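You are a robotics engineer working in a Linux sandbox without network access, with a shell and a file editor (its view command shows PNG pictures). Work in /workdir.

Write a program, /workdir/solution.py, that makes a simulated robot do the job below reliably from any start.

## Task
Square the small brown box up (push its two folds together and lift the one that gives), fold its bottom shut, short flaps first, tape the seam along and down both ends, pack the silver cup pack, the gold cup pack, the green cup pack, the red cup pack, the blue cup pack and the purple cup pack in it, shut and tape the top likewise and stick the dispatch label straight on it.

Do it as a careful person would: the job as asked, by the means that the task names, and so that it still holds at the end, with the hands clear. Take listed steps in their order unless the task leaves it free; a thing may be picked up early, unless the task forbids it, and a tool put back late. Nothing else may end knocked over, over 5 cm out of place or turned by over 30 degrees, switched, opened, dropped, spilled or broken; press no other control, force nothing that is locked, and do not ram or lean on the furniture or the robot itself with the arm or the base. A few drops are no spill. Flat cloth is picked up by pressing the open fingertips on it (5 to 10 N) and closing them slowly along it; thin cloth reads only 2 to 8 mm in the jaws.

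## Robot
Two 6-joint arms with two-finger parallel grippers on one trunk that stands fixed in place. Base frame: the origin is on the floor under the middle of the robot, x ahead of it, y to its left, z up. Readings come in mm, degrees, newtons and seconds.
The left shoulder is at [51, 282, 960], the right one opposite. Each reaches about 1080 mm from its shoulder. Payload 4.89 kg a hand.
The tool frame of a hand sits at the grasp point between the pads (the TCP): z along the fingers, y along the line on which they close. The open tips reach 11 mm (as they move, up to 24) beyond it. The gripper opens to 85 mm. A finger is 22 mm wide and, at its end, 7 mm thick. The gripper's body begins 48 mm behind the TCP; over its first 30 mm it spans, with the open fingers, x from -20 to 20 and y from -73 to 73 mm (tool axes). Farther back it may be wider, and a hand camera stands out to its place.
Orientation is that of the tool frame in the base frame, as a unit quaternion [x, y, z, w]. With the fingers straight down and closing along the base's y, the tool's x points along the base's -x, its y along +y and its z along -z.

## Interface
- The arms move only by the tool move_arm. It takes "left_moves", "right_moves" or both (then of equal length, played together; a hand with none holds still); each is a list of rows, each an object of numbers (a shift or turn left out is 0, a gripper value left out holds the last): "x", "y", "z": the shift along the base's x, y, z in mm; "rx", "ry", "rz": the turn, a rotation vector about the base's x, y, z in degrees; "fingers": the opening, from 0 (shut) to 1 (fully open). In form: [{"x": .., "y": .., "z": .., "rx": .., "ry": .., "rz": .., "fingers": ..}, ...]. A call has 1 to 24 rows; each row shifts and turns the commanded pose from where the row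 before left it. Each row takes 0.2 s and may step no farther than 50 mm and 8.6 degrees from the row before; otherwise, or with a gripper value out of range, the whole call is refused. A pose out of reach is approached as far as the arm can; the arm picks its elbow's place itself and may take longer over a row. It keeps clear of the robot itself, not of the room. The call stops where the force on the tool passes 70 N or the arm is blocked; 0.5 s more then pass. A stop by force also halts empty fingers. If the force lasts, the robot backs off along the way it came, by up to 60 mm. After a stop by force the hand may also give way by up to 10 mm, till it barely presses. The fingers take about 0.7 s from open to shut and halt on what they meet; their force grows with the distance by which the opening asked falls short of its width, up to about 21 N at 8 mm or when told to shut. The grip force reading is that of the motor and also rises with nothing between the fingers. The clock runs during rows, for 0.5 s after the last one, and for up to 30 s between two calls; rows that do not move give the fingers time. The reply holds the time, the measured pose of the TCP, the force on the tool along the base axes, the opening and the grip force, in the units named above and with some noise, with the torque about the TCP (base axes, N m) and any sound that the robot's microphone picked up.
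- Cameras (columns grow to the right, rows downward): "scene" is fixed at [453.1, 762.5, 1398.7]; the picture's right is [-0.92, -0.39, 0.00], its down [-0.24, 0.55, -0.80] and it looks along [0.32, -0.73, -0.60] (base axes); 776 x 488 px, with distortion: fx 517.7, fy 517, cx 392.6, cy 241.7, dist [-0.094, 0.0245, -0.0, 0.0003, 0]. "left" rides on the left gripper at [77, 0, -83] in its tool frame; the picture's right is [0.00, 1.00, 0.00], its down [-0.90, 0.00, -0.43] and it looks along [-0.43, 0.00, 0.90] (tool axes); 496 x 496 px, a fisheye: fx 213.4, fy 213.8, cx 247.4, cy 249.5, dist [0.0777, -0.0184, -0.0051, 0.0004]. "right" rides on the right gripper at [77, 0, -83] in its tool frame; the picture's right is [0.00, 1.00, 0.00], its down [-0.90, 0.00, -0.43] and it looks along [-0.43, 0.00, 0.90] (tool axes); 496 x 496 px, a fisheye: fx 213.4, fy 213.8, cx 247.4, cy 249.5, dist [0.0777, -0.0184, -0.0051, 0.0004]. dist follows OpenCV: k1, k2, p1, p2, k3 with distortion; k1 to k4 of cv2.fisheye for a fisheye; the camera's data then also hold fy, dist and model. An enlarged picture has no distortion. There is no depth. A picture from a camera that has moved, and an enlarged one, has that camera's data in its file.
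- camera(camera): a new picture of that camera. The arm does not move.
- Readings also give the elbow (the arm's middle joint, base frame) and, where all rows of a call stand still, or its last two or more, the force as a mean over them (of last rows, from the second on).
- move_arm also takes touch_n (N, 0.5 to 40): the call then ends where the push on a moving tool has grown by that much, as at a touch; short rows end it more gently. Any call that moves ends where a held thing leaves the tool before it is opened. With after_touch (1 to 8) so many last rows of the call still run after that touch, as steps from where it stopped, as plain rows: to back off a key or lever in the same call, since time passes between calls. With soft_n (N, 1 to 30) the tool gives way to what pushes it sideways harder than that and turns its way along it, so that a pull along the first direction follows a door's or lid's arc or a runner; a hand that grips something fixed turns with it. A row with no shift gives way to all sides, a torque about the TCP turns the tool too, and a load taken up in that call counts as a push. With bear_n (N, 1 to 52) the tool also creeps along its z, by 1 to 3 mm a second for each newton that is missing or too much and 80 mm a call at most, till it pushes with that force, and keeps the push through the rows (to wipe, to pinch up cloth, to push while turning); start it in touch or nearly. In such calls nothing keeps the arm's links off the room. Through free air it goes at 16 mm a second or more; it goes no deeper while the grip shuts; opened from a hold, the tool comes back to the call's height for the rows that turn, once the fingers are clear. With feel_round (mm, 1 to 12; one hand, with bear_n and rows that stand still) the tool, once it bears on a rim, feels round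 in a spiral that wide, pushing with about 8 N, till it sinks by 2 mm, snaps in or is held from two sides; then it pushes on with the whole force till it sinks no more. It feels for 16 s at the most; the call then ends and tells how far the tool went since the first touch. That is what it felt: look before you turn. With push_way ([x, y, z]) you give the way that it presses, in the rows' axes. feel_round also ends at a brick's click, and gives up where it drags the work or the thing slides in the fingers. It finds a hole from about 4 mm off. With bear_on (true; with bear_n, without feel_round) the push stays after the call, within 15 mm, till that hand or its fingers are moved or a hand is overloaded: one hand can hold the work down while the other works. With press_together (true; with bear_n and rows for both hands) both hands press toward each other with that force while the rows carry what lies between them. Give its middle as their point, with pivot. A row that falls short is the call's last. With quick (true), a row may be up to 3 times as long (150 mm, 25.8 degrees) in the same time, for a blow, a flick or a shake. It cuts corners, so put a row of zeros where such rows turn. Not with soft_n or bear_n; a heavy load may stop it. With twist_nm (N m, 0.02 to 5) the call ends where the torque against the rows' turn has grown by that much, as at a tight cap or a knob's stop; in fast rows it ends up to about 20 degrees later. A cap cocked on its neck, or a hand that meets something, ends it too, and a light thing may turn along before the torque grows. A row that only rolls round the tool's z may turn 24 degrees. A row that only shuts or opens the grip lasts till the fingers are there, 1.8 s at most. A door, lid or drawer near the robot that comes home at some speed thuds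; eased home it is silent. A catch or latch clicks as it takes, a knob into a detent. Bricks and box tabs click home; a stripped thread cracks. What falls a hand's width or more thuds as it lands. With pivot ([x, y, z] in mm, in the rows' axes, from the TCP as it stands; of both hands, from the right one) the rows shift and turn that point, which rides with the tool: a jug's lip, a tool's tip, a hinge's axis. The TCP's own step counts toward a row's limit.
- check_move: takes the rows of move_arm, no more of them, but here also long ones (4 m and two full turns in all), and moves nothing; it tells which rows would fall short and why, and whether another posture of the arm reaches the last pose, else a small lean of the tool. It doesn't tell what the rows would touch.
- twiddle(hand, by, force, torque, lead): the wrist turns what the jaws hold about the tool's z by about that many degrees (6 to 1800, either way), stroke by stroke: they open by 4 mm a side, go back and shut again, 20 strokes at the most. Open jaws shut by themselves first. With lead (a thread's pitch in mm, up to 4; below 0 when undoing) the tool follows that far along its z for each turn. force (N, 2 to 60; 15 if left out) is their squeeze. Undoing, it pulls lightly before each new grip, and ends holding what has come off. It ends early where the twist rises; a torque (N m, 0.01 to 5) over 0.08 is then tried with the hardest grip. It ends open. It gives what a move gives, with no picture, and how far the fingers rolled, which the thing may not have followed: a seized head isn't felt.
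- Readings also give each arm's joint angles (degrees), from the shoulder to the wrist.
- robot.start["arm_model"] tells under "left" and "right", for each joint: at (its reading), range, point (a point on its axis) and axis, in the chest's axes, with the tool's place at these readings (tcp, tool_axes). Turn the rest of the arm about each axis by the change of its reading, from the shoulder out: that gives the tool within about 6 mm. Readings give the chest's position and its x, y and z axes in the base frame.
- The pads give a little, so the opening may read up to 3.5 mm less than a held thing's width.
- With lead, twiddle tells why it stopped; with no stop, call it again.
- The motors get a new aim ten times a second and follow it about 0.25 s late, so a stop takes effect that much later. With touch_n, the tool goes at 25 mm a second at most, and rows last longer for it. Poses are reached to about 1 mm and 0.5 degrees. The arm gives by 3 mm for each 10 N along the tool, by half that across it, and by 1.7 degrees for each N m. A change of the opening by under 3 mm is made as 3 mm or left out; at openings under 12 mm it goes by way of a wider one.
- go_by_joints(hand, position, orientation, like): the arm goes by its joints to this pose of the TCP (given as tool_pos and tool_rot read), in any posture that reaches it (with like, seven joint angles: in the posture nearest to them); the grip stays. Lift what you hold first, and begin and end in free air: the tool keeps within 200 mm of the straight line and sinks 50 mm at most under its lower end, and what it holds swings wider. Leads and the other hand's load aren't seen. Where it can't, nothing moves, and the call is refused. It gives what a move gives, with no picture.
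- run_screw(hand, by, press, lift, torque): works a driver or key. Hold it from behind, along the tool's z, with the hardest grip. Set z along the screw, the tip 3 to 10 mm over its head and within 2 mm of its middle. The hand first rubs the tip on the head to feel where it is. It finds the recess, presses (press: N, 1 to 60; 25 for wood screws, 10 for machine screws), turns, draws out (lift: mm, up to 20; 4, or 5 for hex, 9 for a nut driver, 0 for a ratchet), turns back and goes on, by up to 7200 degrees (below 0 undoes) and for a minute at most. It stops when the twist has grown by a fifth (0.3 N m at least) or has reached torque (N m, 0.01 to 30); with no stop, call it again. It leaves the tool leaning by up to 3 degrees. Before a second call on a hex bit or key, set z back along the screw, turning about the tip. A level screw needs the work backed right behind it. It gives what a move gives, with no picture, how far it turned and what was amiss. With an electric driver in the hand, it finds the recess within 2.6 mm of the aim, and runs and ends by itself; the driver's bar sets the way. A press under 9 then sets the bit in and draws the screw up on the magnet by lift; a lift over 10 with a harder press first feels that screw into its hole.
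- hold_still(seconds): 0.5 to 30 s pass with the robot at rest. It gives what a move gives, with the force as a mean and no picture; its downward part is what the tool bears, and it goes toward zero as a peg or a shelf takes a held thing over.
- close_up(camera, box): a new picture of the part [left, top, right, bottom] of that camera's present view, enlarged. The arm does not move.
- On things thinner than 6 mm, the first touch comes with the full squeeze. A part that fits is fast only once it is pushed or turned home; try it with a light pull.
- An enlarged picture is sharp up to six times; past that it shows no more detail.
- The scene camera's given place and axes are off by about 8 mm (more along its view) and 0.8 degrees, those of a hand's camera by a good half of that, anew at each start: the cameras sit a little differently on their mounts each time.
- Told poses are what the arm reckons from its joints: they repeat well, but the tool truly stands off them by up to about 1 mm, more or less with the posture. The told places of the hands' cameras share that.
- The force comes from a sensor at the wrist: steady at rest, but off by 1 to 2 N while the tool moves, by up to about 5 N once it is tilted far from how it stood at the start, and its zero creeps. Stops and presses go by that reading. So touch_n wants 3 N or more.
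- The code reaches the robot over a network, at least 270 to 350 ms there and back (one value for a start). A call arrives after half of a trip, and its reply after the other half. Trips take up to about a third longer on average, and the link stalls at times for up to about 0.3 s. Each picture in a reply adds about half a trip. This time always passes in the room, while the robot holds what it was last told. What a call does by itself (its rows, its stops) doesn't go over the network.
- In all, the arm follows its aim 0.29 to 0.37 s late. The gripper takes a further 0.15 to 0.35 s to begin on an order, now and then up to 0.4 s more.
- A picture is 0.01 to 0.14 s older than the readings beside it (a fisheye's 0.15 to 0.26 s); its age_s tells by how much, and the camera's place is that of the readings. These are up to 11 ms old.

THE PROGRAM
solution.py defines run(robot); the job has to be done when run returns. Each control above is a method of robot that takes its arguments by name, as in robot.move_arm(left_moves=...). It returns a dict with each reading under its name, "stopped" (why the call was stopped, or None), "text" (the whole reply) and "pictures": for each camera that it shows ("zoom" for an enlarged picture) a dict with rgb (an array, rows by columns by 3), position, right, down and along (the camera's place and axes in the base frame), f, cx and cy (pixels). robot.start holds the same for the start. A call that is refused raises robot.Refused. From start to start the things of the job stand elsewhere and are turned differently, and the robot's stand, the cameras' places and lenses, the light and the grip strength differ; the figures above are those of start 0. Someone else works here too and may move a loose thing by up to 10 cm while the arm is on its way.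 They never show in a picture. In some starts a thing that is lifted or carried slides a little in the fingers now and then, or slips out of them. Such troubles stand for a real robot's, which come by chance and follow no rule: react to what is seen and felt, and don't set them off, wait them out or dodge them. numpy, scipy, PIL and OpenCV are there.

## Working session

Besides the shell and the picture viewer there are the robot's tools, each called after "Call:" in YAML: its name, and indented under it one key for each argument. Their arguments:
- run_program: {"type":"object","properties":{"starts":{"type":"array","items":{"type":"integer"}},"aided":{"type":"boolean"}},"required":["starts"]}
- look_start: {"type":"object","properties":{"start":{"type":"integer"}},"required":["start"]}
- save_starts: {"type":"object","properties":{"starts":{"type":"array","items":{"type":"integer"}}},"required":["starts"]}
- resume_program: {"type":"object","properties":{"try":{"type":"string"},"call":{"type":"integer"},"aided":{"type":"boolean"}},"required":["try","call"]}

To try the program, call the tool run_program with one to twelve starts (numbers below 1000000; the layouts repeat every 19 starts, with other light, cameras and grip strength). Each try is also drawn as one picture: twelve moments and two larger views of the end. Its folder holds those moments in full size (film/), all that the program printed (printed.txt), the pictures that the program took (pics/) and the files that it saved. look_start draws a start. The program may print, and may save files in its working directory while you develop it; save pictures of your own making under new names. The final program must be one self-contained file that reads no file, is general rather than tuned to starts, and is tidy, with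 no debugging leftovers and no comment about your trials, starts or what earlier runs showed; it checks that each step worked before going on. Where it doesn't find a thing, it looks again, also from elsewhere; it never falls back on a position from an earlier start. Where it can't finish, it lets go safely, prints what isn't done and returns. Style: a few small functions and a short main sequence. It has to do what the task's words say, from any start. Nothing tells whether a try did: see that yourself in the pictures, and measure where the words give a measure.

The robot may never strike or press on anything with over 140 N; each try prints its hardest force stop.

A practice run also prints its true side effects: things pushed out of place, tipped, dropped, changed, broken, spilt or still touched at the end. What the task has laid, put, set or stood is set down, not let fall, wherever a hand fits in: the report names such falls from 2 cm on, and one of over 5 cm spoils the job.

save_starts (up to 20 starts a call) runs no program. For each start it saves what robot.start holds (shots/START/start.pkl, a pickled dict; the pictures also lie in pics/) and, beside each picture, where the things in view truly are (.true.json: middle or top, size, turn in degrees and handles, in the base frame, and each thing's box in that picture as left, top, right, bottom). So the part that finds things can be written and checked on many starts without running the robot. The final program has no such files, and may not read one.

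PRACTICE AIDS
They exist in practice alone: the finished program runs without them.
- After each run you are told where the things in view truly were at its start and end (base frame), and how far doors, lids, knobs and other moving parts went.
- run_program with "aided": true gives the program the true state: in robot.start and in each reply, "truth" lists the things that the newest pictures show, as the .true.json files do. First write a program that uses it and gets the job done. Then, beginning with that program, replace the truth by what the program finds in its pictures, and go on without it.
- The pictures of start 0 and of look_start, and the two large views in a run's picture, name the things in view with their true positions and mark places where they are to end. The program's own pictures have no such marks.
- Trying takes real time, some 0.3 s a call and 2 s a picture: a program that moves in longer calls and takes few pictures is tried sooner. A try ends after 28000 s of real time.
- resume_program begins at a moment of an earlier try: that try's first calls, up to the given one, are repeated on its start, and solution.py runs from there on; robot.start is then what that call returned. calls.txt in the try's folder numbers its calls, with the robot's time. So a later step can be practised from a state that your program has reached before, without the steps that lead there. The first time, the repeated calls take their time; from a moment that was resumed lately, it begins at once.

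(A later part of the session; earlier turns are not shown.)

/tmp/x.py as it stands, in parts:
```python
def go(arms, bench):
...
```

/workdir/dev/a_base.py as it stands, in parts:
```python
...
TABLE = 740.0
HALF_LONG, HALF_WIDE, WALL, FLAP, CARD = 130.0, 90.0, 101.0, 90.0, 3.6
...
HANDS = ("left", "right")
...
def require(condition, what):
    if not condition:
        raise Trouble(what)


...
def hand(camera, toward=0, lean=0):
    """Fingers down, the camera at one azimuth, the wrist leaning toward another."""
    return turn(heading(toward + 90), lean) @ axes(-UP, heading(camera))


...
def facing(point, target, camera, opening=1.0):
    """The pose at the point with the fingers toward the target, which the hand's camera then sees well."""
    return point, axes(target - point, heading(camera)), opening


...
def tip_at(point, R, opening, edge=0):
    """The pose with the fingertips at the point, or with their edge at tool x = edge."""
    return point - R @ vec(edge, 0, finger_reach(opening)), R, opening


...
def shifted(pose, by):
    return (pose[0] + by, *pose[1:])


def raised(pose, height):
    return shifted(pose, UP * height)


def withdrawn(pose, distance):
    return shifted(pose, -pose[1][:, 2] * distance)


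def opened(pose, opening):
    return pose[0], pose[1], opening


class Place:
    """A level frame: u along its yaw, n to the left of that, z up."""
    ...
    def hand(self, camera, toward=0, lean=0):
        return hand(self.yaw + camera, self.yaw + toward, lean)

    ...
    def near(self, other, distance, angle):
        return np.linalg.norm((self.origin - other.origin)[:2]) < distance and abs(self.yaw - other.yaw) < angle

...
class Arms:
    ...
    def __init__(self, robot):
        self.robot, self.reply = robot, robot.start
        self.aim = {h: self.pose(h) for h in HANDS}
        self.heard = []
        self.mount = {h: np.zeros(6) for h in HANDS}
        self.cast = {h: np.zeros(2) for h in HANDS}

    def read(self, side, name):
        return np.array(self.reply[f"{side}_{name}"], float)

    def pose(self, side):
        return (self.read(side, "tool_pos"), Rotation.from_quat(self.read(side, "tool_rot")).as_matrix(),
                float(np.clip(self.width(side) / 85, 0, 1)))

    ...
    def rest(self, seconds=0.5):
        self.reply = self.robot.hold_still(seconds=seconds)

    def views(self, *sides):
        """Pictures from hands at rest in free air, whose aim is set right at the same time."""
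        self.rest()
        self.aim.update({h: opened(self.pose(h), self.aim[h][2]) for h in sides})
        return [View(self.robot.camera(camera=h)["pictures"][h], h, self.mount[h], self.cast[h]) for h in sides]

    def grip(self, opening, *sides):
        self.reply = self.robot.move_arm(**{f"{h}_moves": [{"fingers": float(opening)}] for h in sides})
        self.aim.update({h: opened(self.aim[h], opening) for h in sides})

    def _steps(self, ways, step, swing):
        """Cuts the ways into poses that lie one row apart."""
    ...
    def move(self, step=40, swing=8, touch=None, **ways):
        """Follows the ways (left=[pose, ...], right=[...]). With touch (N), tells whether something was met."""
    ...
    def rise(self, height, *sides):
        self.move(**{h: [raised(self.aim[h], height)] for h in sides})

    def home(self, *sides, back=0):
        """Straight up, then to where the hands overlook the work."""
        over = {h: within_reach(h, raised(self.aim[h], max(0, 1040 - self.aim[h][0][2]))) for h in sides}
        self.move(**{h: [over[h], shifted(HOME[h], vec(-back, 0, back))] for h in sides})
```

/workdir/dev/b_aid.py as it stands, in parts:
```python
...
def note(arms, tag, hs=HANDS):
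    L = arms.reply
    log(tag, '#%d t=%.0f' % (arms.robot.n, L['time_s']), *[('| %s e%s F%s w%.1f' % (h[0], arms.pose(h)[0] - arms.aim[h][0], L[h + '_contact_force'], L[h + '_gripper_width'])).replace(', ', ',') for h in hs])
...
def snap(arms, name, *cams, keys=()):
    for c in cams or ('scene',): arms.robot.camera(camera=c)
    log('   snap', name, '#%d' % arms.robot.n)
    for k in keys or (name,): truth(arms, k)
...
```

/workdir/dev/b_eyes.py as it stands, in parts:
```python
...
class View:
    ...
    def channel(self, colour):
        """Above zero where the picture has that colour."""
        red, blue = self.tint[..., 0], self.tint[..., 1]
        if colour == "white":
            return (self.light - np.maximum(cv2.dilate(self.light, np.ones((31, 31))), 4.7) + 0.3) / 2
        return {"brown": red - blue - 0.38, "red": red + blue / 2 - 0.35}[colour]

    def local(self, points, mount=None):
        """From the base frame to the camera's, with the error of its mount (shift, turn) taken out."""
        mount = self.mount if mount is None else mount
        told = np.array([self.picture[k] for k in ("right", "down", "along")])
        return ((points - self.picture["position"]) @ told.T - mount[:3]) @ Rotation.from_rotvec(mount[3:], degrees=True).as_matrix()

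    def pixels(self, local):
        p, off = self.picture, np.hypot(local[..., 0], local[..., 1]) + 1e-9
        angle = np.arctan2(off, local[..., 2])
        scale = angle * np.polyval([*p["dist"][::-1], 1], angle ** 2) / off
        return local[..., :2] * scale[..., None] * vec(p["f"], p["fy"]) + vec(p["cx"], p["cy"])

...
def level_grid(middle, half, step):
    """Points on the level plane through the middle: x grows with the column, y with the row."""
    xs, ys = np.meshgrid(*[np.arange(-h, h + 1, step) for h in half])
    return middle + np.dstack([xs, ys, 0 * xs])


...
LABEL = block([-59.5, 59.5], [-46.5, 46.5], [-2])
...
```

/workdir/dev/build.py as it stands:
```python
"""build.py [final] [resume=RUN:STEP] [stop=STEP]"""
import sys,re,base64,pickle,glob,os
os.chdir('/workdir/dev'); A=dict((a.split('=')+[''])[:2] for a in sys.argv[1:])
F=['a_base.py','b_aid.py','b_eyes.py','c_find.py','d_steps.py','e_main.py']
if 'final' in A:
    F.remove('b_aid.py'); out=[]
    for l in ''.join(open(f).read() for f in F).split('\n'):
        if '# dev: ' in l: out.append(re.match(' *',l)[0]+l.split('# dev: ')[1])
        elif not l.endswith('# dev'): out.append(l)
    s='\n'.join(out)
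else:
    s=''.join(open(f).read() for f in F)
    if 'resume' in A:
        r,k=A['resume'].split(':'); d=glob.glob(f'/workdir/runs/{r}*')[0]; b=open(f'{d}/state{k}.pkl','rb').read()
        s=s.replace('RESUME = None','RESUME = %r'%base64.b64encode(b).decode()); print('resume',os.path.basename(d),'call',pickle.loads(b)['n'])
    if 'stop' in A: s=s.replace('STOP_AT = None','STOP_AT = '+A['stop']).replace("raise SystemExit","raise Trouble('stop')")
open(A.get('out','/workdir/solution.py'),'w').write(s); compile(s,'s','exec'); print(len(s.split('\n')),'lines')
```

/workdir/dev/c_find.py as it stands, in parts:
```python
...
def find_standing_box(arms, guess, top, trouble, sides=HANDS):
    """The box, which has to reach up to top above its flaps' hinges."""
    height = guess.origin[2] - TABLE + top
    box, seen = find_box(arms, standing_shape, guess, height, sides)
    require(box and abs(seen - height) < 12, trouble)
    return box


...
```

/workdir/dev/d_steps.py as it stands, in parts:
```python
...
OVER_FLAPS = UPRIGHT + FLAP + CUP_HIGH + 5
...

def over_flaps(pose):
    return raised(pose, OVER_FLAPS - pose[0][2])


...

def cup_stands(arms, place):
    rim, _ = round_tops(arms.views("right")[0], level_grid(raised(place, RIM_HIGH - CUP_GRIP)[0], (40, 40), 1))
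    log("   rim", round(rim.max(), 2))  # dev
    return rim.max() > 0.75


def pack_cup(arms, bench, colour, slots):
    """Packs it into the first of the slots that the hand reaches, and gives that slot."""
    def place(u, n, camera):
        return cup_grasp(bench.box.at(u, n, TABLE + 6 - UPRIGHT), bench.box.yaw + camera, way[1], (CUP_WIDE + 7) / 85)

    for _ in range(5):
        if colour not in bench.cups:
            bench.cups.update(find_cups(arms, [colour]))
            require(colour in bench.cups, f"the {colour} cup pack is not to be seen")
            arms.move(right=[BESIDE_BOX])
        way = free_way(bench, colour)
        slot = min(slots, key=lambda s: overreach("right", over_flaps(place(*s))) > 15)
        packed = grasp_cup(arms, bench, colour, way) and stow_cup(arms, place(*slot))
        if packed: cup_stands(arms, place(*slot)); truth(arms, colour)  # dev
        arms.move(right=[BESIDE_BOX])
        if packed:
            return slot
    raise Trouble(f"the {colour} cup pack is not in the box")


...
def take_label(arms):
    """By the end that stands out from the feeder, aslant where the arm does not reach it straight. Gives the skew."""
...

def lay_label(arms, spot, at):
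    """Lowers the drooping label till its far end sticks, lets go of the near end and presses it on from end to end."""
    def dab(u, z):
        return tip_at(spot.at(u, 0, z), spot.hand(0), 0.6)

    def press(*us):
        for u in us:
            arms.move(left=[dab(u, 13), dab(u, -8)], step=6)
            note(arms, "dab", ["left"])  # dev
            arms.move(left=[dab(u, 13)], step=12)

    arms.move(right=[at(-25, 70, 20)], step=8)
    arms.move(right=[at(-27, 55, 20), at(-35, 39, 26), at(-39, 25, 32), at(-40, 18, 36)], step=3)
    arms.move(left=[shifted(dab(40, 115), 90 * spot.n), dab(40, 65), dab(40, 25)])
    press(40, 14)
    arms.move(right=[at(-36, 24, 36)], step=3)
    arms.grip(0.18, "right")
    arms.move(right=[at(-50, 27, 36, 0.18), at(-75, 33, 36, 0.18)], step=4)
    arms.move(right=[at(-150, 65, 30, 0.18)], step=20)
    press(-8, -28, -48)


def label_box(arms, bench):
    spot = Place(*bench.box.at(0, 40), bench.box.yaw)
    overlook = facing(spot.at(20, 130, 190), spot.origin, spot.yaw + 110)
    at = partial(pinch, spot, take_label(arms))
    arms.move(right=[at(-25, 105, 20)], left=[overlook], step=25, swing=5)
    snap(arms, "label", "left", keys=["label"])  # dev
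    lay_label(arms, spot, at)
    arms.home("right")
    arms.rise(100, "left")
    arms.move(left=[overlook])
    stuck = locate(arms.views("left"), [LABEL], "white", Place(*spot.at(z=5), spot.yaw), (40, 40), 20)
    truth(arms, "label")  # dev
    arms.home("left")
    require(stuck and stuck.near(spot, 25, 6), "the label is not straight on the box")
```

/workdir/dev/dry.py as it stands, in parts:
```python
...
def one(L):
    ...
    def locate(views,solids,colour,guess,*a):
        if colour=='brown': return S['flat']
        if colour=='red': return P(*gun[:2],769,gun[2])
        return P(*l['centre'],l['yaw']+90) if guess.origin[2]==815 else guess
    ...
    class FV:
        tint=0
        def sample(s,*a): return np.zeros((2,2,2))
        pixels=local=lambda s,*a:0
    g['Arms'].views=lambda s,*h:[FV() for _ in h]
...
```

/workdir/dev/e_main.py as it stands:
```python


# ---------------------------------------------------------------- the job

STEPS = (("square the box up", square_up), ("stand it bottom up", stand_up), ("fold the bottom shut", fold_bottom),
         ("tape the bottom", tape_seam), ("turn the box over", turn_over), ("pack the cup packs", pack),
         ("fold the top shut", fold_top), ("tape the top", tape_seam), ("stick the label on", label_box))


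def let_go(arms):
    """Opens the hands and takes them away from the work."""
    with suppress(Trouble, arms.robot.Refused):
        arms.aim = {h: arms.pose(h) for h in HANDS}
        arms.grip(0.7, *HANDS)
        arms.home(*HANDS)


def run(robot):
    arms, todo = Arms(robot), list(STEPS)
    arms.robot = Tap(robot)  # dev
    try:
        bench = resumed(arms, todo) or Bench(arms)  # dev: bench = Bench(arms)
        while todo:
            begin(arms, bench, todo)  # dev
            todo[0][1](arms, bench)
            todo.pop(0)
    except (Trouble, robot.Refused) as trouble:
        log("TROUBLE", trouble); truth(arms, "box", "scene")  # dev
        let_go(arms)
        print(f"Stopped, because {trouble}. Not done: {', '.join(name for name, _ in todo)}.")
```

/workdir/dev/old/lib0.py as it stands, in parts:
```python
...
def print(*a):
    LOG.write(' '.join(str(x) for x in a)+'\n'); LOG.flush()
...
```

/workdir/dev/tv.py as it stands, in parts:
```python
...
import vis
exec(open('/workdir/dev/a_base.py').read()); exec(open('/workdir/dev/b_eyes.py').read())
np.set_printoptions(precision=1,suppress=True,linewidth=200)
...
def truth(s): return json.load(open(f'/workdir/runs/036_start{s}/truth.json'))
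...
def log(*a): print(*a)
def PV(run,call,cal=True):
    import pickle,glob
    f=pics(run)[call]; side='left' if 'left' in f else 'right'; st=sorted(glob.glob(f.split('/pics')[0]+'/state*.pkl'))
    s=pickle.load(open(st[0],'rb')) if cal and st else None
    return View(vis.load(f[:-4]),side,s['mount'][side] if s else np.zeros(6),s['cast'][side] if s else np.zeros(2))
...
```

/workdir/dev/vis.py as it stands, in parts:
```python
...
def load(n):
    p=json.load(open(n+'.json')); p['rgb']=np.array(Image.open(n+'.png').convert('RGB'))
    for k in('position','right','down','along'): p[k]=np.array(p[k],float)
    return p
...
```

View /tmp/m.png

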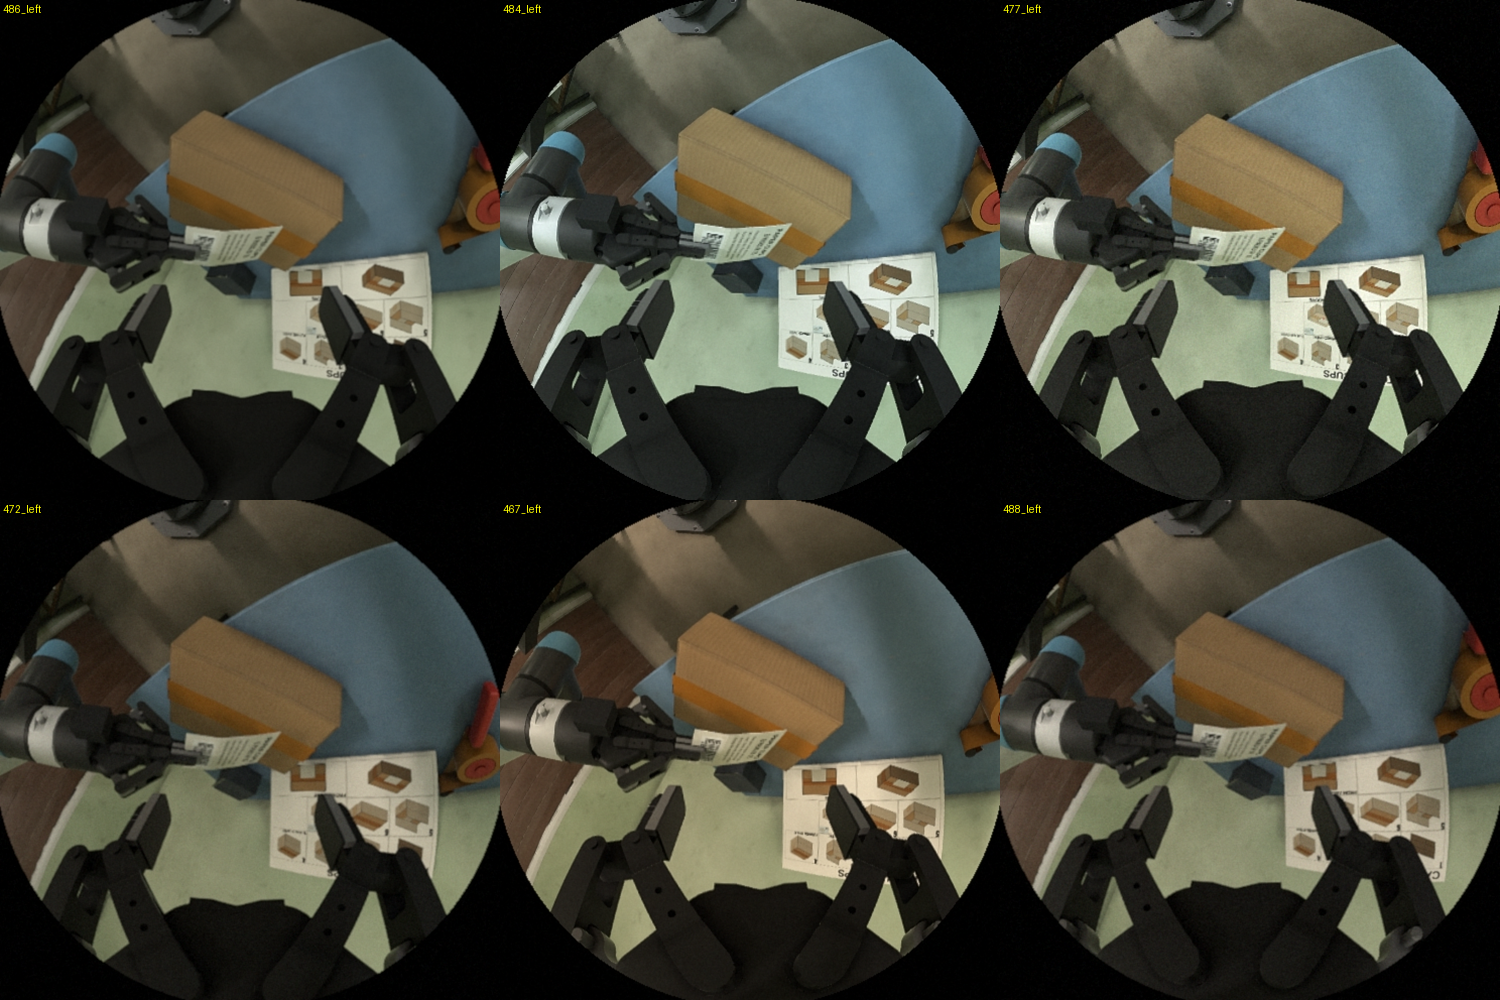

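```bash
cd /workdir/dev; python3 - <<'EOF'
s=open('d_steps.py').read()
i=s.index('def lay_label(')
s=s[:i]+'''def lay_label(arms, spot, at):
    """Lowers the drooping label till its far end sticks, and presses it on from end to end.

    Its glue clings to the right hand's finger too, so the left hand holds it down while that lets go."""
    def dab(u, z):
        return tip_at(spot.at(u, 0, z), spot.hand(0), 0.6)

    def press(*us):
        for u in us:
            arms.move(left=[raised(arms.aim["left"], spot.origin[2] + 36 - arms.aim["left"][0][2])], step=12)
            arms.move(left=[dab(u, 13), dab(u, -7)], step=6)
            arms.rest()
            note(arms, "dab")  # dev

    arms.move(right=[at(-25, 70, 20)], step=8)
    arms.move(right=[at(-27, 55, 20), at(-35, 39, 26), at(-39, 25, 32), at(-40, 18, 36)], step=3)
    arms.move(left=[shifted(dab(40, 115), 90 * spot.n), dab(40, 65), dab(40, 25)])
    press(42, 18)
    arms.move(right=[at(-36, 24, 36)], step=3)
    arms.grip(0.18, "right")
    for u in (-42, -50, -60): arms.move(right=[at(u, 24 + (-36 - u) * 0.23, 36, 0.18)], step=3); note(arms, "pull")  # dev
    arms.move(right=[at(-75, 33, 36, 0.18)], step=3)
    note(arms, "pull")  # dev
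    arms.move(right=[at(-150, 65, 30, 0.18)], step=20)
    press(-6, -28, -48)
    arms.home("right")
    arms.rise(120, "left")


def label_box(arms, bench):
    spot = Place(*bench.box.at(0, 40), bench.box.yaw)
    overlook = facing(spot.at(20, 130, 190), spot.origin, spot.yaw + 110)
    for _ in range(3):
        at = partial(pinch, spot, take_label(arms))
        arms.move(right=[at(-25, 105, 20)], left=[overlook], step=25, swing=5)
        view = arms.views("left")[0]
        hanging = view.pixels(view.local(level_grid(spot.at(5, 20, 83), (10, 10), 2)))
        log("   hanging", np.median(view.sample(view.channel("brown"), hanging))); truth(arms, "label")  # dev
        if np.median(view.sample(view.channel("brown"), hanging)) < -0.1:
            lay_label(arms, spot, at)
            break
    arms.move(left=[overlook])
    stuck = locate(arms.views("left"), [LABEL], "white", Place(*spot.at(z=5), spot.yaw), (40, 40), 20)
    truth(arms, "label")  # dev
    box = find_standing_box(arms, bench.box, CARD, "the box is not shut")
    require(stuck and stuck.near(Place(*box.at(0, 40), box.yaw), 25, 5), "the label is not straight on the box")
'''
s=s.replace('''            arms.move(left=[raised(arms.aim["left"], spot.origin[2] + 36 - arms.aim["left"][0][2])], step=12)
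''','''            arms.move(left=[at_height(arms.aim["left"], dab(u, 13)[0][2])], step=12)
''')
s=s.replace('''def over_flaps(pose):
    return raised(pose, OVER_FLAPS - pose[0][2])
''','''def over_flaps(pose):
    return at_height(pose, OVER_FLAPS)
''')
i=s.index('def cup_stands'); j=s.index('def pack_cup')
s=s[:i]+s[j:]
s=s.replace('''        if packed: cup_stands(arms, place(*slot)); truth(arms, colour)  # dev
''','''        if packed: snap(arms, colour, "right")  # dev
''')
open('d_steps.py','w').write(s)

s=open('a_base.py').read()
s=s.replace('''def withdrawn(''','''def at_height(pose, z):
    return raised(pose, z - pose[0][2])


def withdrawn(''')
s=s.replace('''        self.heard = []
''','''        self.heard, self.holds = [], dict.fromkeys(HANDS, False)
''')
s=s.replace('''        self.aim.update({h: opened(self.aim[h], opening) for h in sides})

    def _steps''','''        self.holds.update({h: opening < self.aim[h][2] for h in sides})
        self.aim.update({h: opened(self.aim[h], opening) for h in sides})

    def _steps''')
s=s.replace("raised(self.aim[h], max(0, 1040 - self.aim[h][0][2]))","at_height(self.aim[h], max(1040, self.aim[h][0][2]))")
open('a_base.py','w').write(s)

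s=open('e_main.py').read()
i=s.index('def let_go'); j=s.index('def run')
s=s[:i]+'''def let_go(arms):
    """Lowers what the hands hold till it rests, opens them and takes them away from the work."""
    arms.aim = {h: opened(arms.pose(h), arms.aim[h][2]) for h in HANDS}
    for side in (h for h in HANDS if arms.holds[h]):
        with suppress(Trouble, arms.robot.Refused):
            arms.move(step=5, touch=5, **{side: [at_height(arms.aim[side], TABLE + 30)]})
        arms.grip(0.8, side)
    with suppress(Trouble, arms.robot.Refused):
        arms.home(*HANDS)


'''+s[j:]
open('e_main.py','w').write(s)
EOF
python3 build.py; cat > /tmp/t.py <<'EOF'
from tv import *
import pickle
for s,n in ((22,434),(25,432),(26,423),(33,419),(37,414),(46,436)):
    v=PV(f'038_start{s}',n); st=pickle.load(open(f'/workdir/runs/038_start{s}/state8.pkl','rb')); b=Place(*st['box']); spot=Place(*b.at(0,40),b.yaw)
    px=v.pixels(v.local(level_grid(spot.at(5,20,83),(10,10),2))); c=v.channel('brown')
    print(s,px.mean((0,1)),round(float(np.median(v.sample(c,px))),2),round(float(np.median(v.sample(c,px-(0,28)))),2))
EOF
./py /tmp/t.py; OMP_NUM_THREADS=1 ./py dry.py 0 5 8 13 2>&1 | cut -c1-220 | tail -30
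```

```text
1280 lines
22 [230.4 236.7] -0.27 0.81
25 [239.8 233.5] -0.27 0.81
26 [233.7 237.3] -0.27 0.81
33 [230.7 242. ] -0.27 0.82
37 [236.2 237.5] -0.27 0.81
46 [233.4 234.6] -0.28 0.81
multiprocessing.pool.RemoteTraceback: 
"""
Traceback (most recent call last):
  File "/workdir/dev/dry.py", line 44, in one
    with contextlib.redirect_stdout(out): g['run'](m)
                                          ~~~~~~~~^^^
  File "<string>", line 1274, in run
  File "<string>", line 1238, in label_box
AttributeError: 'FV' object has no attribute 'channel'
"""

The above exception was the direct cause of the following exception:

Traceback (most recent call last):
  File "/workdir/dev/dry.py", line 55, in <module>
    for r in Pool(os.cpu_count()).imap(one,[int(a) for a in sys.argv[1:]] or range(19)): print(r,flush=True)
             ~~~~~~~~~~~~~~~~~~~~~~~~~^^^^^^^^^^^^^^^^^^^^^^^^^^^^^^^^^^^^^^^^^^^^^^^^^
AttributeError: 'FV' object has no attribute 'channel'
```

```bash
cd /workdir/dev; sed -i 's/def sample(s,\*a): return np.zeros((2,2,2))/def sample(s,*a): return -np.ones((2,2,2))/; s/pixels=local=lambda s,\*a:0/pixels=local=channel=lambda s,*a:0/' dry.py; time OMP_NUM_THREADS=1 ./py dry.py 2>&1 | cut -c1-200 | tail -50
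```

```text
layout 0 t=720 gun(710, 603, -31)    route [710.3 182.6 105. ] [702.5 211.6 105. ] [715. 215.  90.] 23
layout 1 t=714 gun(694, 541, -10)    route [764.5 200.   90. ] [764.5 200.   90. ] [715. 210.  90.] 35
layout 2 t=716 gun(668, 660, -10)    route [701.2 272.2  95. ] [701.2 272.2  95. ] [715. 285.  90.] 48
layout 3 t=716 gun(734, 580, -12)    route [764.5 200.   90. ] [764.5 200.   90. ] [715. 210.  90.] 37
layout 4 t=714 gun(732, 601, -10)    route [754.5 226.5  85. ] [757.1 256.3  85. ] [715. 270.  90.] 39
layout 5 t=715 gun(721, 541, -12)    route [751.5 161.   90. ] [751.5 191.   90. ] [715. 195.  90.] 48
layout 6 t=714 gun(734, 580, -12)    route [764.5 200.   90. ] [764.5 200.   90. ] [715. 210.  90.] 38
layout 7 t=714 gun(734, 580, -12)    route [764.5 200.   90. ] [764.5 230.   90. ] [715. 220.  90.] 33
layout 8 t=717 gun(662, 527, -8)    route [776.7 194.5  75. ] [784.5 223.5  75. ] [715. 205.  90.] 24
   [square the box up] 30 l p[715 351 766] q[ -20   44   95  120   49 -117] step2 s5=0.76 e95..96 r p[715 121 913] q[ 27  49  56 112  77 -63] step1 s5=0.97 e54..56 clear -17 Lcam/gun
   [square the box up] 31 r p[715 -81 885] q[ 17  39  75 114  90 -73] step5 s5=0.99 e46..75 clear -17 Lcam/gun
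   [square the box up] 32 l p[715 371 866] q[ -22   35   92  107   50 -119] step5 s5=0.76 e92..94 r p[715 -96 955] q[ 16  35  72 107  90 -74] step3 s5=1.00 e72..74 clear -7 Lcam/gun
layout 9 t=715 gun(741, 614, -12)    route [760.2 235.2  83. ] [760.2 235.2  83. ] [715. 245.  90.] 57
layout 10 t=720 gun(726, 508, -5)    route [786.  157.2  74. ] [786.  157.2  74. ] [715. 165.  90.] 56
layout 11 t=718 gun(698, 513, -12)    route [736.2 134.2  95. ] [736.2 134.2  95. ] [715. 160.  90.] 51
layout 12 t=720 gun(784, 492, -5)    route [795.  162.2 112. ] [789.4 176.1 112. ] [715. 155.  90.] 28
layout 13 t=719 gun(757, 548, -23)    route [793.5 166.2  79. ] [793.5 166.2  79. ] [715. 200.  90.] 44
layout 14 t=716 gun(730, 617, -12)    route [754.1 238.1  86. ] [754.1 238.1  86. ] [715. 240.  90.] 44
layout 15 t=720 gun(806, 492, 5)    route [749.7 172.8  87. ] [751.3 202.8  87. ] [715. 200.  90.] 32
layout 16 t=716 gun(708, 577, -12)    route [764.9 200.9 107. ] [756.1 229.6 107. ] [715. 230.  90.] 48
layout 17 t=716 gun(739, 504, -12)    route [759.8 124.8  84. ] [763.  154.7  84. ] [715. 170.  90.] 42
layout 18 t=717 gun(734, 630, -12)    route [764.5 250.   90. ] [764.5 265.   90. ] [715. 260.  90.] 33
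real	2m46.911s
user	4m51.367s
sys	0m0.380s
```

Call:
run_program:
  starts: [24,38,36,28,30,35,26,33,21,27,29,31]
  aided: true

```text
start 24: the program ran to its end; ended at 939 s after 452 calls; force stops 0; side effects: none; picture: runs/041_start24/film.png
truly, at the start (base frame, mm): small brown box middle [752.0, 251.0, 742.0], turned -90.0 degrees; silver cup pack middle [703.0, -103.0, 774.0], turned -166.0 degrees; small brown box inside top [707.0, 251.0, 833.0], turned -90.0 degrees; gold cup pack middle [838.0, -208.0, 774.0], turned 6.0 degrees; green cup pack middle [844.0, -101.0, 774.0], turned -126.0 degrees; red cup pack middle [675.0, -177.0, 774.0], turned -2.0 degrees; blue cup pack middle [740.0, -262.0, 774.0], turned -75.0 degrees; purple cup pack middle [838.0, -293.0, 774.0], turned -32.0 degrees; dispatch label middle [1008.0, -129.0, 815.0], turned -85.0 degrees; small brown box front bottom flap middle [655.0, 250.0, 742.0], turned to 0.0 degrees (shut 90.0, open 0.0); small brown box left bottom flap middle [659.0, 290.0, 749.0], turned to 0.0 degrees (shut 90.0, open 0.0); small brown box back bottom flap middle [657.0, 70.0, 752.0], turned to 0.0 degrees (shut 90.0, open 0.0); small brown box left wall middle [751.0, 291.0, 749.0], turned to 2.0 degrees (shut 90.0, open 0.0); small brown box back wall middle [753.0, 71.0, 752.0], turned to 178.0 degrees (shut 90.0, open 0.0); small brown box left top flap middle [844.0, 292.0, 749.0], turned to 0.0 degrees (shut 90.0, open 0.0); small brown box front top flap middle [848.0, 252.0, 742.0], turned to 0.0 degrees (shut 90.0, open 0.0)
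truly, at the end (base frame, mm): small brown box middle [650.0, 221.0, 792.0], turned 36.0 degrees; small brown box inside top [704.0, 147.0, 748.0], turned 36.0 degrees; dispatch label middle [1008.0, -129.0, 815.0], turned -85.0 degrees; small brown box left top flap middle [635.0, 97.0, 839.0], turned to 90.0 degrees (shut 90.0, open 0.0); small brown box left wall middle [598.0, 70.0, 792.0], turned to 89.1 degrees (shut 90.0, open 0.0); small brown box front top flap middle [677.0, 184.0, 843.0], turned to 90.1 degrees (shut 90.0, open 0.0); small brown box back top flap middle [733.0, 111.0, 843.0], turned to 90.3 degrees (shut 90.0, open 0.0); small brown box right top flap middle [775.0, 198.0, 837.0], turned to 92.7 degrees (shut 90.0, open 0.0); small brown box back wall middle [760.0, 74.0, 792.0], turned to 90.9 degrees (shut 90.0, open 0.0); red tape gun middle [763.0, 538.0, 769.0], turned -14.0 degrees; small brown box right wall middle [812.0, 225.0, 792.0], turned to 89.1 degrees (shut 90.0, open 0.0); small brown box front bottom flap middle [677.0, 184.0, 742.0], turned to 90.0 degrees (shut 90.0, open 0.0)
truly, parts that move: small brown box front bottom flap turns from 90 (shut) to 0 (open) degrees: 0 at the start, 0 to 90.4 on the way, 90 at the end; small brown box left bottom flap turns from 90 (shut) to 0 (open) degrees: 0 at the start, -2.8 to 155.2 on the way, 90 at the end; small brown box back bottom flap turns from 90 (shut) to 0 (open) degrees: 0 at the start, 0 to 90.4 on the way, 90 at the end; small brown box left wall turns from 90 (shut) to 0 (open) degrees: 2 at the start, 2 to 135 on the way, 89.1 at the end; small brown box back wall turns from 90 (shut) to 0 (open) degrees: 178 at the start, 45 to 178 on the way, 90.9 at the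 end; small brown box left top flap turns from 90 (shut) to 0 (open) degrees: 0 at the start, 0 to 104.2 on the way, 90 at the end; small brown box front top flap turns from 90 (shut) to 0 (open) degrees: 0 at the start, 0 to 90.5 on the way, 90.1 at the end; small brown box back top flap turns from 90 (shut) to 0 (open) degrees: 0 at the start, -0.5 to 90.3 on the way, 90.3 at the end
Stopped, because the tape is not cut. Not done: tape the top, stick the label on.

start 38: the program ran to its end; ended at 981 s after 453 calls; force stops 0; side effects: none; picture: runs/041_start38/film.png
truly, at the start (base frame, mm): small brown box middle [687.0, 269.0, 742.0], turned -75.0 degrees; silver cup pack middle [686.0, -85.0, 774.0], turned 174.0 degrees; small brown box inside top [644.0, 258.0, 833.0], turned -75.0 degrees; gold cup pack middle [975.0, -240.0, 774.0], turned 172.0 degrees; green cup pack middle [842.0, -99.0, 774.0], turned -93.0 degrees; red cup pack middle [664.0, -228.0, 774.0], turned -95.0 degrees; blue cup pack middle [749.0, -203.0, 774.0], turned -81.0 degrees; purple cup pack middle [829.0, -188.0, 774.0], turned -62.0 degrees; dispatch label middle [962.0, -104.0, 815.0], turned -86.0 degrees; small brown box front bottom flap middle [594.0, 245.0, 742.0], turned to 0.0 degrees (shut 90.0, open 0.0); small brown box left bottom flap middle [588.0, 284.0, 749.0], turned to 0.0 degrees (shut 90.0, open 0.0); small brown box back bottom flap middle [640.0, 71.0, 752.0], turned to 0.0 degrees (shut 90.0, open 0.0); small brown box left wall middle [677.0, 308.0, 749.0], turned to 2.0 degrees (shut 90.0, open 0.0); small brown box back wall middle [733.0, 95.0, 752.0], turned to 178.0 degrees (shut 90.0, open 0.0); small brown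 box left top flap middle [767.0, 332.0, 749.0], turned to 0.0 degrees (shut 90.0, open 0.0); small brown box front top flap middle [781.0, 294.0, 742.0], turned to 0.0 degrees (shut 90.0, open 0.0)
truly, at the end (base frame, mm): small brown box middle [649.0, 220.0, 792.0], turned 36.0 degrees; dispatch label middle [962.0, -104.0, 815.0], turned -86.0 degrees; small brown box left top flap middle [634.0, 96.0, 839.0], turned to 90.0 degrees (shut 90.0, open 0.0); small brown box left wall middle [597.0, 69.0, 792.0], turned to 89.1 degrees (shut 90.0, open 0.0); small brown box front top flap middle [676.0, 183.0, 843.0], turned to 90.1 degrees (shut 90.0, open 0.0); small brown box back top flap middle [732.0, 110.0, 843.0], turned to 90.3 degrees (shut 90.0, open 0.0); small brown box right top flap middle [774.0, 196.0, 837.0], turned to 92.7 degrees (shut 90.0, open 0.0); small brown box back wall middle [759.0, 73.0, 792.0], turned to 90.9 degrees (shut 90.0, open 0.0); small brown box right wall middle [811.0, 223.0, 792.0], turned to 89.1 degrees (shut 90.0, open 0.0); small brown box front bottom flap middle [676.0, 183.0, 742.0], turned to 90.0 degrees (shut 90.0, open 0.0); red tape gun middle [797.0, 566.0, 769.0], turned -29.0 degrees
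truly, parts that move: small brown box front bottom flap turns from 90 (shut) to 0 (open) degrees: 0 at the start, -0.1 to 90.4 on the way, 90 at the end; small brown box left bottom flap turns from 90 (shut) to 0 (open) degrees: 0 at the start, -1.6 to 153.4 on the way, 90 at the end; small brown box back bottom flap turns from 90 (shut) to 0 (open) degrees: 0 at the start, 0 to 90.4 on the way, 90 at the end; small brown box left wall turns from 90 (shut) to 0 (open) degrees: 2 at the start, 2 to 135 on the way, 89.1 at the end; small brown box back wall turns from 90 (shut) to 0 (open) degrees: 178 at the start, 45 to 178 on the way, 90.9 at the end; small brown box left top flap turns from 90 (shut) to 0 (open) degrees: 0 at the start, 0 to 104.2 on the way, 90 at the end; small brown box front top flap turns from 90 (shut) to 0 (open) degrees: 0 at the start, 0 to 90.5 on the way, 90.1 at the end; small brown box back top flap turns from 90 (shut) to 0 (open) degrees: 0 at the start, -0.7 to 90.3 on the way, 90.3 at the end
Stopped, because the tape is not cut. Not done: tape the top, stick the label on.

start 36: the program ran to its end; ended at 1034 s after 503 calls; force stops 0; side effects: none; picture: runs/041_start36/film.png
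truly, at the start (base frame, mm): small brown box middle [769.0, 214.0, 742.0], turned -96.0 degrees; silver cup pack middle [650.0, -120.0, 774.0], turned 17.0 degrees; small brown box inside top [725.0, 219.0, 833.0], turned -96.0 degrees; gold cup pack middle [743.0, -124.0, 774.0], turned 19.0 degrees; green cup pack middle [824.0, -280.0, 774.0], turned -86.0 degrees; red cup pack middle [644.0, -245.0, 774.0], turned 14.0 degrees; blue cup pack middle [737.0, -233.0, 774.0], turned 152.0 degrees; purple cup pack middle [838.0, -190.0, 774.0], turned 93.0 degrees; dispatch label middle [945.0, -146.0, 815.0], turned -88.0 degrees; small brown box back bottom flap middle [653.0, 46.0, 752.0], turned to 0.0 degrees (shut 90.0, open 0.0); small brown box front bottom flap middle [673.0, 225.0, 742.0], turned to 0.0 degrees (shut 90.0, open 0.0); small brown box left bottom flap middle [682.0, 264.0, 749.0], turned to 0.0 degrees (shut 90.0, open 0.0); small brown box back wall middle [749.0, 35.0, 752.0], turned to 178.0 degrees (shut 90.0, open 0.0); small brown box left wall middle [774.0, 254.0, 749.0], turned to 2.0 degrees (shut 90.0, open 0.0)
truly, at the end (base frame, mm): small brown box middle [649.0, 219.0, 792.0], turned 36.0 degrees; dispatch label middle [676.0, 175.0, 845.0], turned -54.0 degrees; small brown box left top flap middle [635.0, 96.0, 839.0], turned to 89.9 degrees (shut 90.0, open 0.0); small brown box front top flap middle [676.0, 182.0, 843.0], turned to 90.2 degrees (shut 90.0, open 0.0); small brown box left wall middle [599.0, 68.0, 792.0], turned to 88.7 degrees (shut 90.0, open 0.0); small brown box back top flap middle [734.0, 110.0, 843.0], turned to 90.2 degrees (shut 90.0, open 0.0); small brown box right top flap middle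 [775.0, 196.0, 837.0], turned to 92.6 degrees (shut 90.0, open 0.0); small brown box back wall middle [761.0, 73.0, 792.0], turned to 91.3 degrees (shut 90.0, open 0.0); small brown box right wall middle [812.0, 224.0, 792.0], turned to 88.7 degrees (shut 90.0, open 0.0); red tape gun middle [817.0, 536.0, 769.0], turned 8.0 degrees
truly, parts that move: small brown box back bottom flap turns from 90 (shut) to 0 (open) degrees: 0 at the start, 0 to 90.4 on the way, 90 at the end; small brown box front bottom flap turns from 90 (shut) to 0 (open) degrees: 0 at the start, -0.3 to 90.5 on the way, 90 at the end; small brown box left bottom flap turns from 90 (shut) to 0 (open) degrees: 0 at the start, -3.3 to 157.7 on the way, 90 at the end; small brown box back wall turns from 90 (shut) to 0 (open) degrees: 178 at the start, 45 to 178 on the way, 91.3 at the end; small brown box left wall turns from 90 (shut) to 0 (open) degrees: 2 at the start, 2 to 135 on the way, 88.7 at the end; small brown box back top flap turns from 90 (shut) to 0 (open) degrees: 0 at the start, -0.2 to 90.3 on the way, 90.2 at the end; small brown box front top flap turns from 90 (shut) to 0 (open) degrees: 0 at the start, -0.3 to 90.5 on the way, 90.2 at the end; small brown box left top flap turns from 90 (shut) to 0 (open) degrees: 0 at the start, 0 to 104.2 on the way, 89.9 at the end

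start 28: the program ran to its end; ended at 1058 s after 516 calls; force stops 0; side effects: none; picture: runs/041_start28/film.png
truly, at the start (base frame, mm): small brown box middle [771.0, 325.0, 742.0], turned -97.0 degrees; silver cup pack middle [704.0, -60.0, 774.0], turned -145.0 degrees; small brown box inside top [727.0, 330.0, 833.0], turned -97.0 degrees; gold cup pack middle [789.0, -72.0, 774.0], turned -81.0 degrees; green cup pack middle [907.0, -69.0, 774.0], turned -82.0 degrees; red cup pack middle [712.0, -161.0, 774.0], turned -114.0 degrees; blue cup pack middle [815.0, -154.0, 774.0], turned 159.0 degrees; purple cup pack middle [895.0, -155.0, 774.0], turned 9.0 degrees; dispatch label middle [1019.0, -60.0, 815.0], turned -81.0 degrees; small brown box front bottom flap middle [675.0, 336.0, 742.0], turned to 0.0 degrees (shut 90.0, open 0.0); small brown box left bottom flap middle [684.0, 376.0, 749.0], turned to 0.0 degrees (shut 90.0, open 0.0); small brown box back bottom flap middle [654.0, 158.0, 752.0], turned to 0.0 degrees (shut 90.0, open 0.0); small brown box right bottom flap middle [653.0, 118.0, 745.0], turned to -0.0 degrees (shut 90.0, open 0.0); small brown box left wall middle [776.0, 365.0, 749.0], turned to 2.0 degrees (shut 90.0, open 0.0); small brown box back wall middle [750.0, 147.0, 752.0], turned to 178.0 degrees (shut 90.0, open 0.0); small brown box right wall middle [745.0, 106.0, 745.0], turned to 2.0 degrees (shut 90.0, open 0.0)
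truly, at the end (base frame, mm): small brown box middle [653.0, 222.0, 792.0], turned 36.0 degrees; dispatch label middle [679.0, 177.0, 845.0], turned -54.0 degrees; small brown box left top flap middle [638.0, 98.0, 839.0], turned to 89.9 degrees (shut 90.0, open 0.0); small brown box front top flap middle [680.0, 185.0, 843.0], turned to 90.2 degrees (shut 90.0, open 0.0); small brown box left wall middle [601.0, 70.0, 792.0], turned to 89.6 degrees (shut 90.0, open 0.0); small brown box back top flap middle [735.0, 111.0, 843.0], turned to 90.2 degrees (shut 90.0, open 0.0); small brown box right top flap middle [778.0, 199.0, 837.0], turned to 92.6 degrees (shut 90.0, open 0.0); small brown box back wall middle [762.0, 74.0, 792.0], turned to 90.4 degrees (shut 90.0, open 0.0); small brown box right wall middle [815.0, 226.0, 792.0], turned to 89.6 degrees (shut 90.0, open 0.0)
truly, parts that move: small brown box front bottom flap turns from 90 (shut) to 0 (open) degrees: 0 at the start, 0 to 90.5 on the way, 90 at the end; small brown box left bottom flap turns from 90 (shut) to 0 (open) degrees: 0 at the start, -1 to 156.3 on the way, 90 at the end; small brown box back bottom flap turns from 90 (shut) to 0 (open) degrees: 0 at the start, 0 to 90.5 on the way, 90 at the end; small brown box right bottom flap turns from 90 (shut) to 0 (open) degrees: -0 at the start, -0.5 to 156.6 on the way, 89.8 at the end; small brown box left wall turns from 90 (shut) to 0 (open) degrees: 2 at the start, 2 to 135 on the way, 89.6 at the end; small brown box back wall turns from 90 (shut) to 0 (open) degrees: 178 at the start, 45 to 178 on the way, 90.4 at the end; small brown box right wall turns from 90 (shut) to 0 (open) degrees: 2 at the start, 2 to 135 on the way, 89.6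 at the end; small brown box left top flap turns from 90 (shut) to 0 (open) degrees: 0 at the start, 0 to 104.2 on the way, 89.9 at the end

start 30: the program ran to its end; ended at 1038 s after 493 calls; force stops 0; side effects: none; picture: runs/041_start30/film.png
truly, at the start (base frame, mm): small brown box middle [728.0, 224.0, 742.0], turned -85.0 degrees; silver cup pack middle [700.0, -181.0, 774.0], turned -50.0 degrees; small brown box inside top [684.0, 220.0, 833.0], turned -85.0 degrees; gold cup pack middle [794.0, -181.0, 774.0], turned -104.0 degrees; green cup pack middle [787.0, -273.0, 774.0], turned -151.0 degrees; red cup pack middle [695.0, -271.0, 774.0], turned 6.0 degrees; blue cup pack middle [876.0, -214.0, 774.0], turned -175.0 degrees; purple cup pack middle [886.0, -288.0, 774.0], turned -176.0 degrees; dispatch label middle [1004.0, -177.0, 815.0], turned -69.0 degrees; small brown box front bottom flap middle [632.0, 216.0, 742.0], turned to 0.0 degrees (shut 90.0, open 0.0); small brown box left bottom flap middle [632.0, 256.0, 749.0], turned to 0.0 degrees (shut 90.0, open 0.0); small brown box back bottom flap middle [648.0, 37.0, 752.0], turned to 0.0 degrees (shut 90.0, open 0.0); small brown box right bottom flap middle [656.0, -3.0, 745.0], turned to -0.0 degrees (shut 90.0, open 0.0); small brown box left wall middle [724.0, 264.0, 749.0], turned to 2.0 degrees (shut 90.0, open 0.0); small brown box back wall middle [744.0, 45.0, 752.0], turned to 178.0 degrees (shut 90.0, open 0.0)
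truly, at the end (base frame, mm): small brown box middle [654.0, 224.0, 792.0], turned 36.0 degrees; dispatch label middle [679.0, 176.0, 845.0], turned -54.0 degrees; small brown box left top flap middle [638.0, 100.0, 839.0], turned to 90.0 degrees (shut 90.0, open 0.0); small brown box front top flap middle [680.0, 187.0, 843.0], turned to 90.2 degrees (shut 90.0, open 0.0); small brown box left wall middle [601.0, 73.0, 792.0], turned to 89.3 degrees (shut 90.0, open 0.0); small brown box back top flap middle [736.0, 113.0, 843.0], turned to 90.2 degrees (shut 90.0, open 0.0); small brown box right top flap middle [778.0, 200.0, 837.0], turned to 92.1 degrees (shut 90.0, open 0.0); small brown box back wall middle [762.0, 76.0, 792.0], turned to 90.7 degrees (shut 90.0, open 0.0); red tape gun middle [849.0, 519.0, 769.0], turned -22.0 degrees
truly, parts that move: small brown box front bottom flap turns from 90 (shut) to 0 (open) degrees: 0 at the start, 0 to 90.5 on the way, 90 at the end; small brown box left bottom flap turns from 90 (shut) to 0 (open) degrees: 0 at the start, -2.5 to 156.7 on the way, 90 at the end; small brown box back bottom flap turns from 90 (shut) to 0 (open) degrees: 0 at the start, 0 to 90.4 on the way, 90 at the end; small brown box right bottom flap turns from 90 (shut) to 0 (open) degrees: -0 at the start, -0.3 to 155.8 on the way, 89.7 at the end; small brown box left wall turns from 90 (shut) to 0 (open) degrees: 2 at the start, 2 to 135 on the way, 89.3 at the end; small brown box back wall turns from 90 (shut) to 0 (open) degrees: 178 at the start, 45 to 178 on the way, 90.7 at the end; small brown box left top flap turns from 90 (shut) to 0 (open) degrees: 0 at the start, 0 to 104.2 on the way, 90 at the end; small brown box back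 top flap turns from 90 (shut) to 0 (open) degrees: 0 at the start, -0.3 to 90.3 on the way, 90.2 at the end

start 35: the program ran to its end; ended at 1050 s after 502 calls; force stops 0; side effects: none; picture: runs/041_start35/film.png
truly, at the start (base frame, mm): small brown box middle [738.0, 287.0, 742.0], turned -73.0 degrees; silver cup pack middle [715.0, -165.0, 774.0], turned 147.0 degrees; small brown box inside top [696.0, 274.0, 833.0], turned -73.0 degrees; gold cup pack middle [743.0, -66.0, 774.0], turned -115.0 degrees; green cup pack middle [977.0, -238.0, 774.0], turned -76.0 degrees; red cup pack middle [837.0, -112.0, 774.0], turned -15.0 degrees; blue cup pack middle [639.0, -84.0, 774.0], turned -174.0 degrees; purple cup pack middle [830.0, -206.0, 774.0], turned -13.0 degrees; dispatch label middle [950.0, -127.0, 815.0], turned -82.0 degrees; small brown box left bottom flap middle [638.0, 298.0, 749.0], turned to 0.0 degrees (shut 90.0, open 0.0); small brown box front bottom flap middle [646.0, 258.0, 742.0], turned to 0.0 degrees (shut 90.0, open 0.0); small brown box back bottom flap middle [700.0, 86.0, 752.0], turned to 0.0 degrees (shut 90.0, open 0.0); small brown box left wall middle [726.0, 325.0, 749.0], turned to 2.0 degrees (shut 90.0, open 0.0); small brown box right bottom flap middle [715.0, 49.0, 745.0], turned to -0.0 degrees (shut 90.0, open 0.0); small brown box back wall middle [792.0, 115.0, 752.0], turned to 178.0 degrees (shut 90.0, open 0.0); small brown box left top flap middle [814.0, 353.0, 749.0], turned to 0.0 degrees (shut 90.0, open 0.0)
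truly, at the end (base frame, mm): small brown box middle [649.0, 219.0, 792.0], turned 36.0 degrees; dispatch label middle [676.0, 173.0, 845.0], turned -53.0 degrees; small brown box left top flap middle [635.0, 95.0, 839.0], turned to 89.9 degrees (shut 90.0, open 0.0); small brown box left wall middle [599.0, 67.0, 792.0], turned to 89.0 degrees (shut 90.0, open 0.0); small brown box front top flap middle [676.0, 182.0, 843.0], turned to 90.2 degrees (shut 90.0, open 0.0); small brown box back top flap middle [733.0, 109.0, 843.0], turned to 90.2 degrees (shut 90.0, open 0.0); small brown box right top flap middle [775.0, 196.0, 837.0], turned to 92.2 degrees (shut 90.0, open 0.0); small brown box back wall middle [760.0, 73.0, 792.0], turned to 91.0 degrees (shut 90.0, open 0.0); small brown box right wall middle [811.0, 224.0, 792.0], turned to 89.0 degrees (shut 90.0, open 0.0); red tape gun middle [799.0, 568.0, 769.0], turned 2.0 degrees
truly, parts that move: small brown box left bottom flap turns from 90 (shut) to 0 (open) degrees: 0 at the start, -0.8 to 152.9 on the way, 90 at the end; small brown box front bottom flap turns from 90 (shut) to 0 (open) degrees: 0 at the start, 0 to 90.3 on the way, 90 at the end; small brown box back bottom flap turns from 90 (shut) to 0 (open) degrees: 0 at the start, 0 to 90.4 on the way, 90 at the end; small brown box left wall turns from 90 (shut) to 0 (open) degrees: 2 at the start, 2 to 135 on the way, 89 at the end; small brown box right bottom flap turns from 90 (shut) to 0 (open) degrees: -0 at the start, -0.6 to 157 on the way, 90 at the end; small brown box back wall turns from 90 (shut) to 0 (open) degrees: 178 at the start, 45 to 178 on the way, 91 at the end; small brown box left top flap turns from 90 (shut)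 to 0 (open) degrees: 0 at the start, 0 to 104.2 on the way, 89.9 at the end; small brown box front top flap turns from 90 (shut) to 0 (open) degrees: 0 at the start, 0 to 90.4 on the way, 90.2 at the end

start 26: the program ran to its end; ended at 1033 s after 503 calls; force stops 0; side effects: none; picture: runs/041_start26/film.png
truly, at the start (base frame, mm): small brown box middle [765.0, 290.0, 742.0], turned -90.0 degrees; silver cup pack middle [660.0, -95.0, 774.0], turned -99.0 degrees; small brown box inside top [720.0, 290.0, 833.0], turned -90.0 degrees; gold cup pack middle [747.0, -85.0, 774.0], turned 149.0 degrees; green cup pack middle [865.0, -61.0, 774.0], turned -81.0 degrees; red cup pack middle [624.0, -207.0, 774.0], turned 36.0 degrees; blue cup pack middle [744.0, -206.0, 774.0], turned -19.0 degrees; purple cup pack middle [825.0, -215.0, 774.0], turned -81.0 degrees; dispatch label middle [940.0, -130.0, 815.0], turned -90.0 degrees; small brown box back bottom flap middle [669.0, 110.0, 752.0], turned to 0.0 degrees (shut 90.0, open 0.0); small brown box right bottom flap middle [673.0, 70.0, 745.0], turned to -0.0 degrees (shut 90.0, open 0.0); small brown box front bottom flap middle [669.0, 290.0, 742.0], turned to 0.0 degrees (shut 90.0, open 0.0); small brown box left bottom flap middle [673.0, 330.0, 749.0], turned to 0.0 degrees (shut 90.0, open 0.0); small brown box back wall middle [765.0, 110.0, 752.0], turned to 178.0 degrees (shut 90.0, open 0.0); small brown box right wall middle [765.0, 70.0, 745.0], turned to 2.0 degrees (shut 90.0, open 0.0); small brown box left wall middle [765.0, 330.0, 749.0], turned to 2.0 degrees (shut 90.0, open 0.0)
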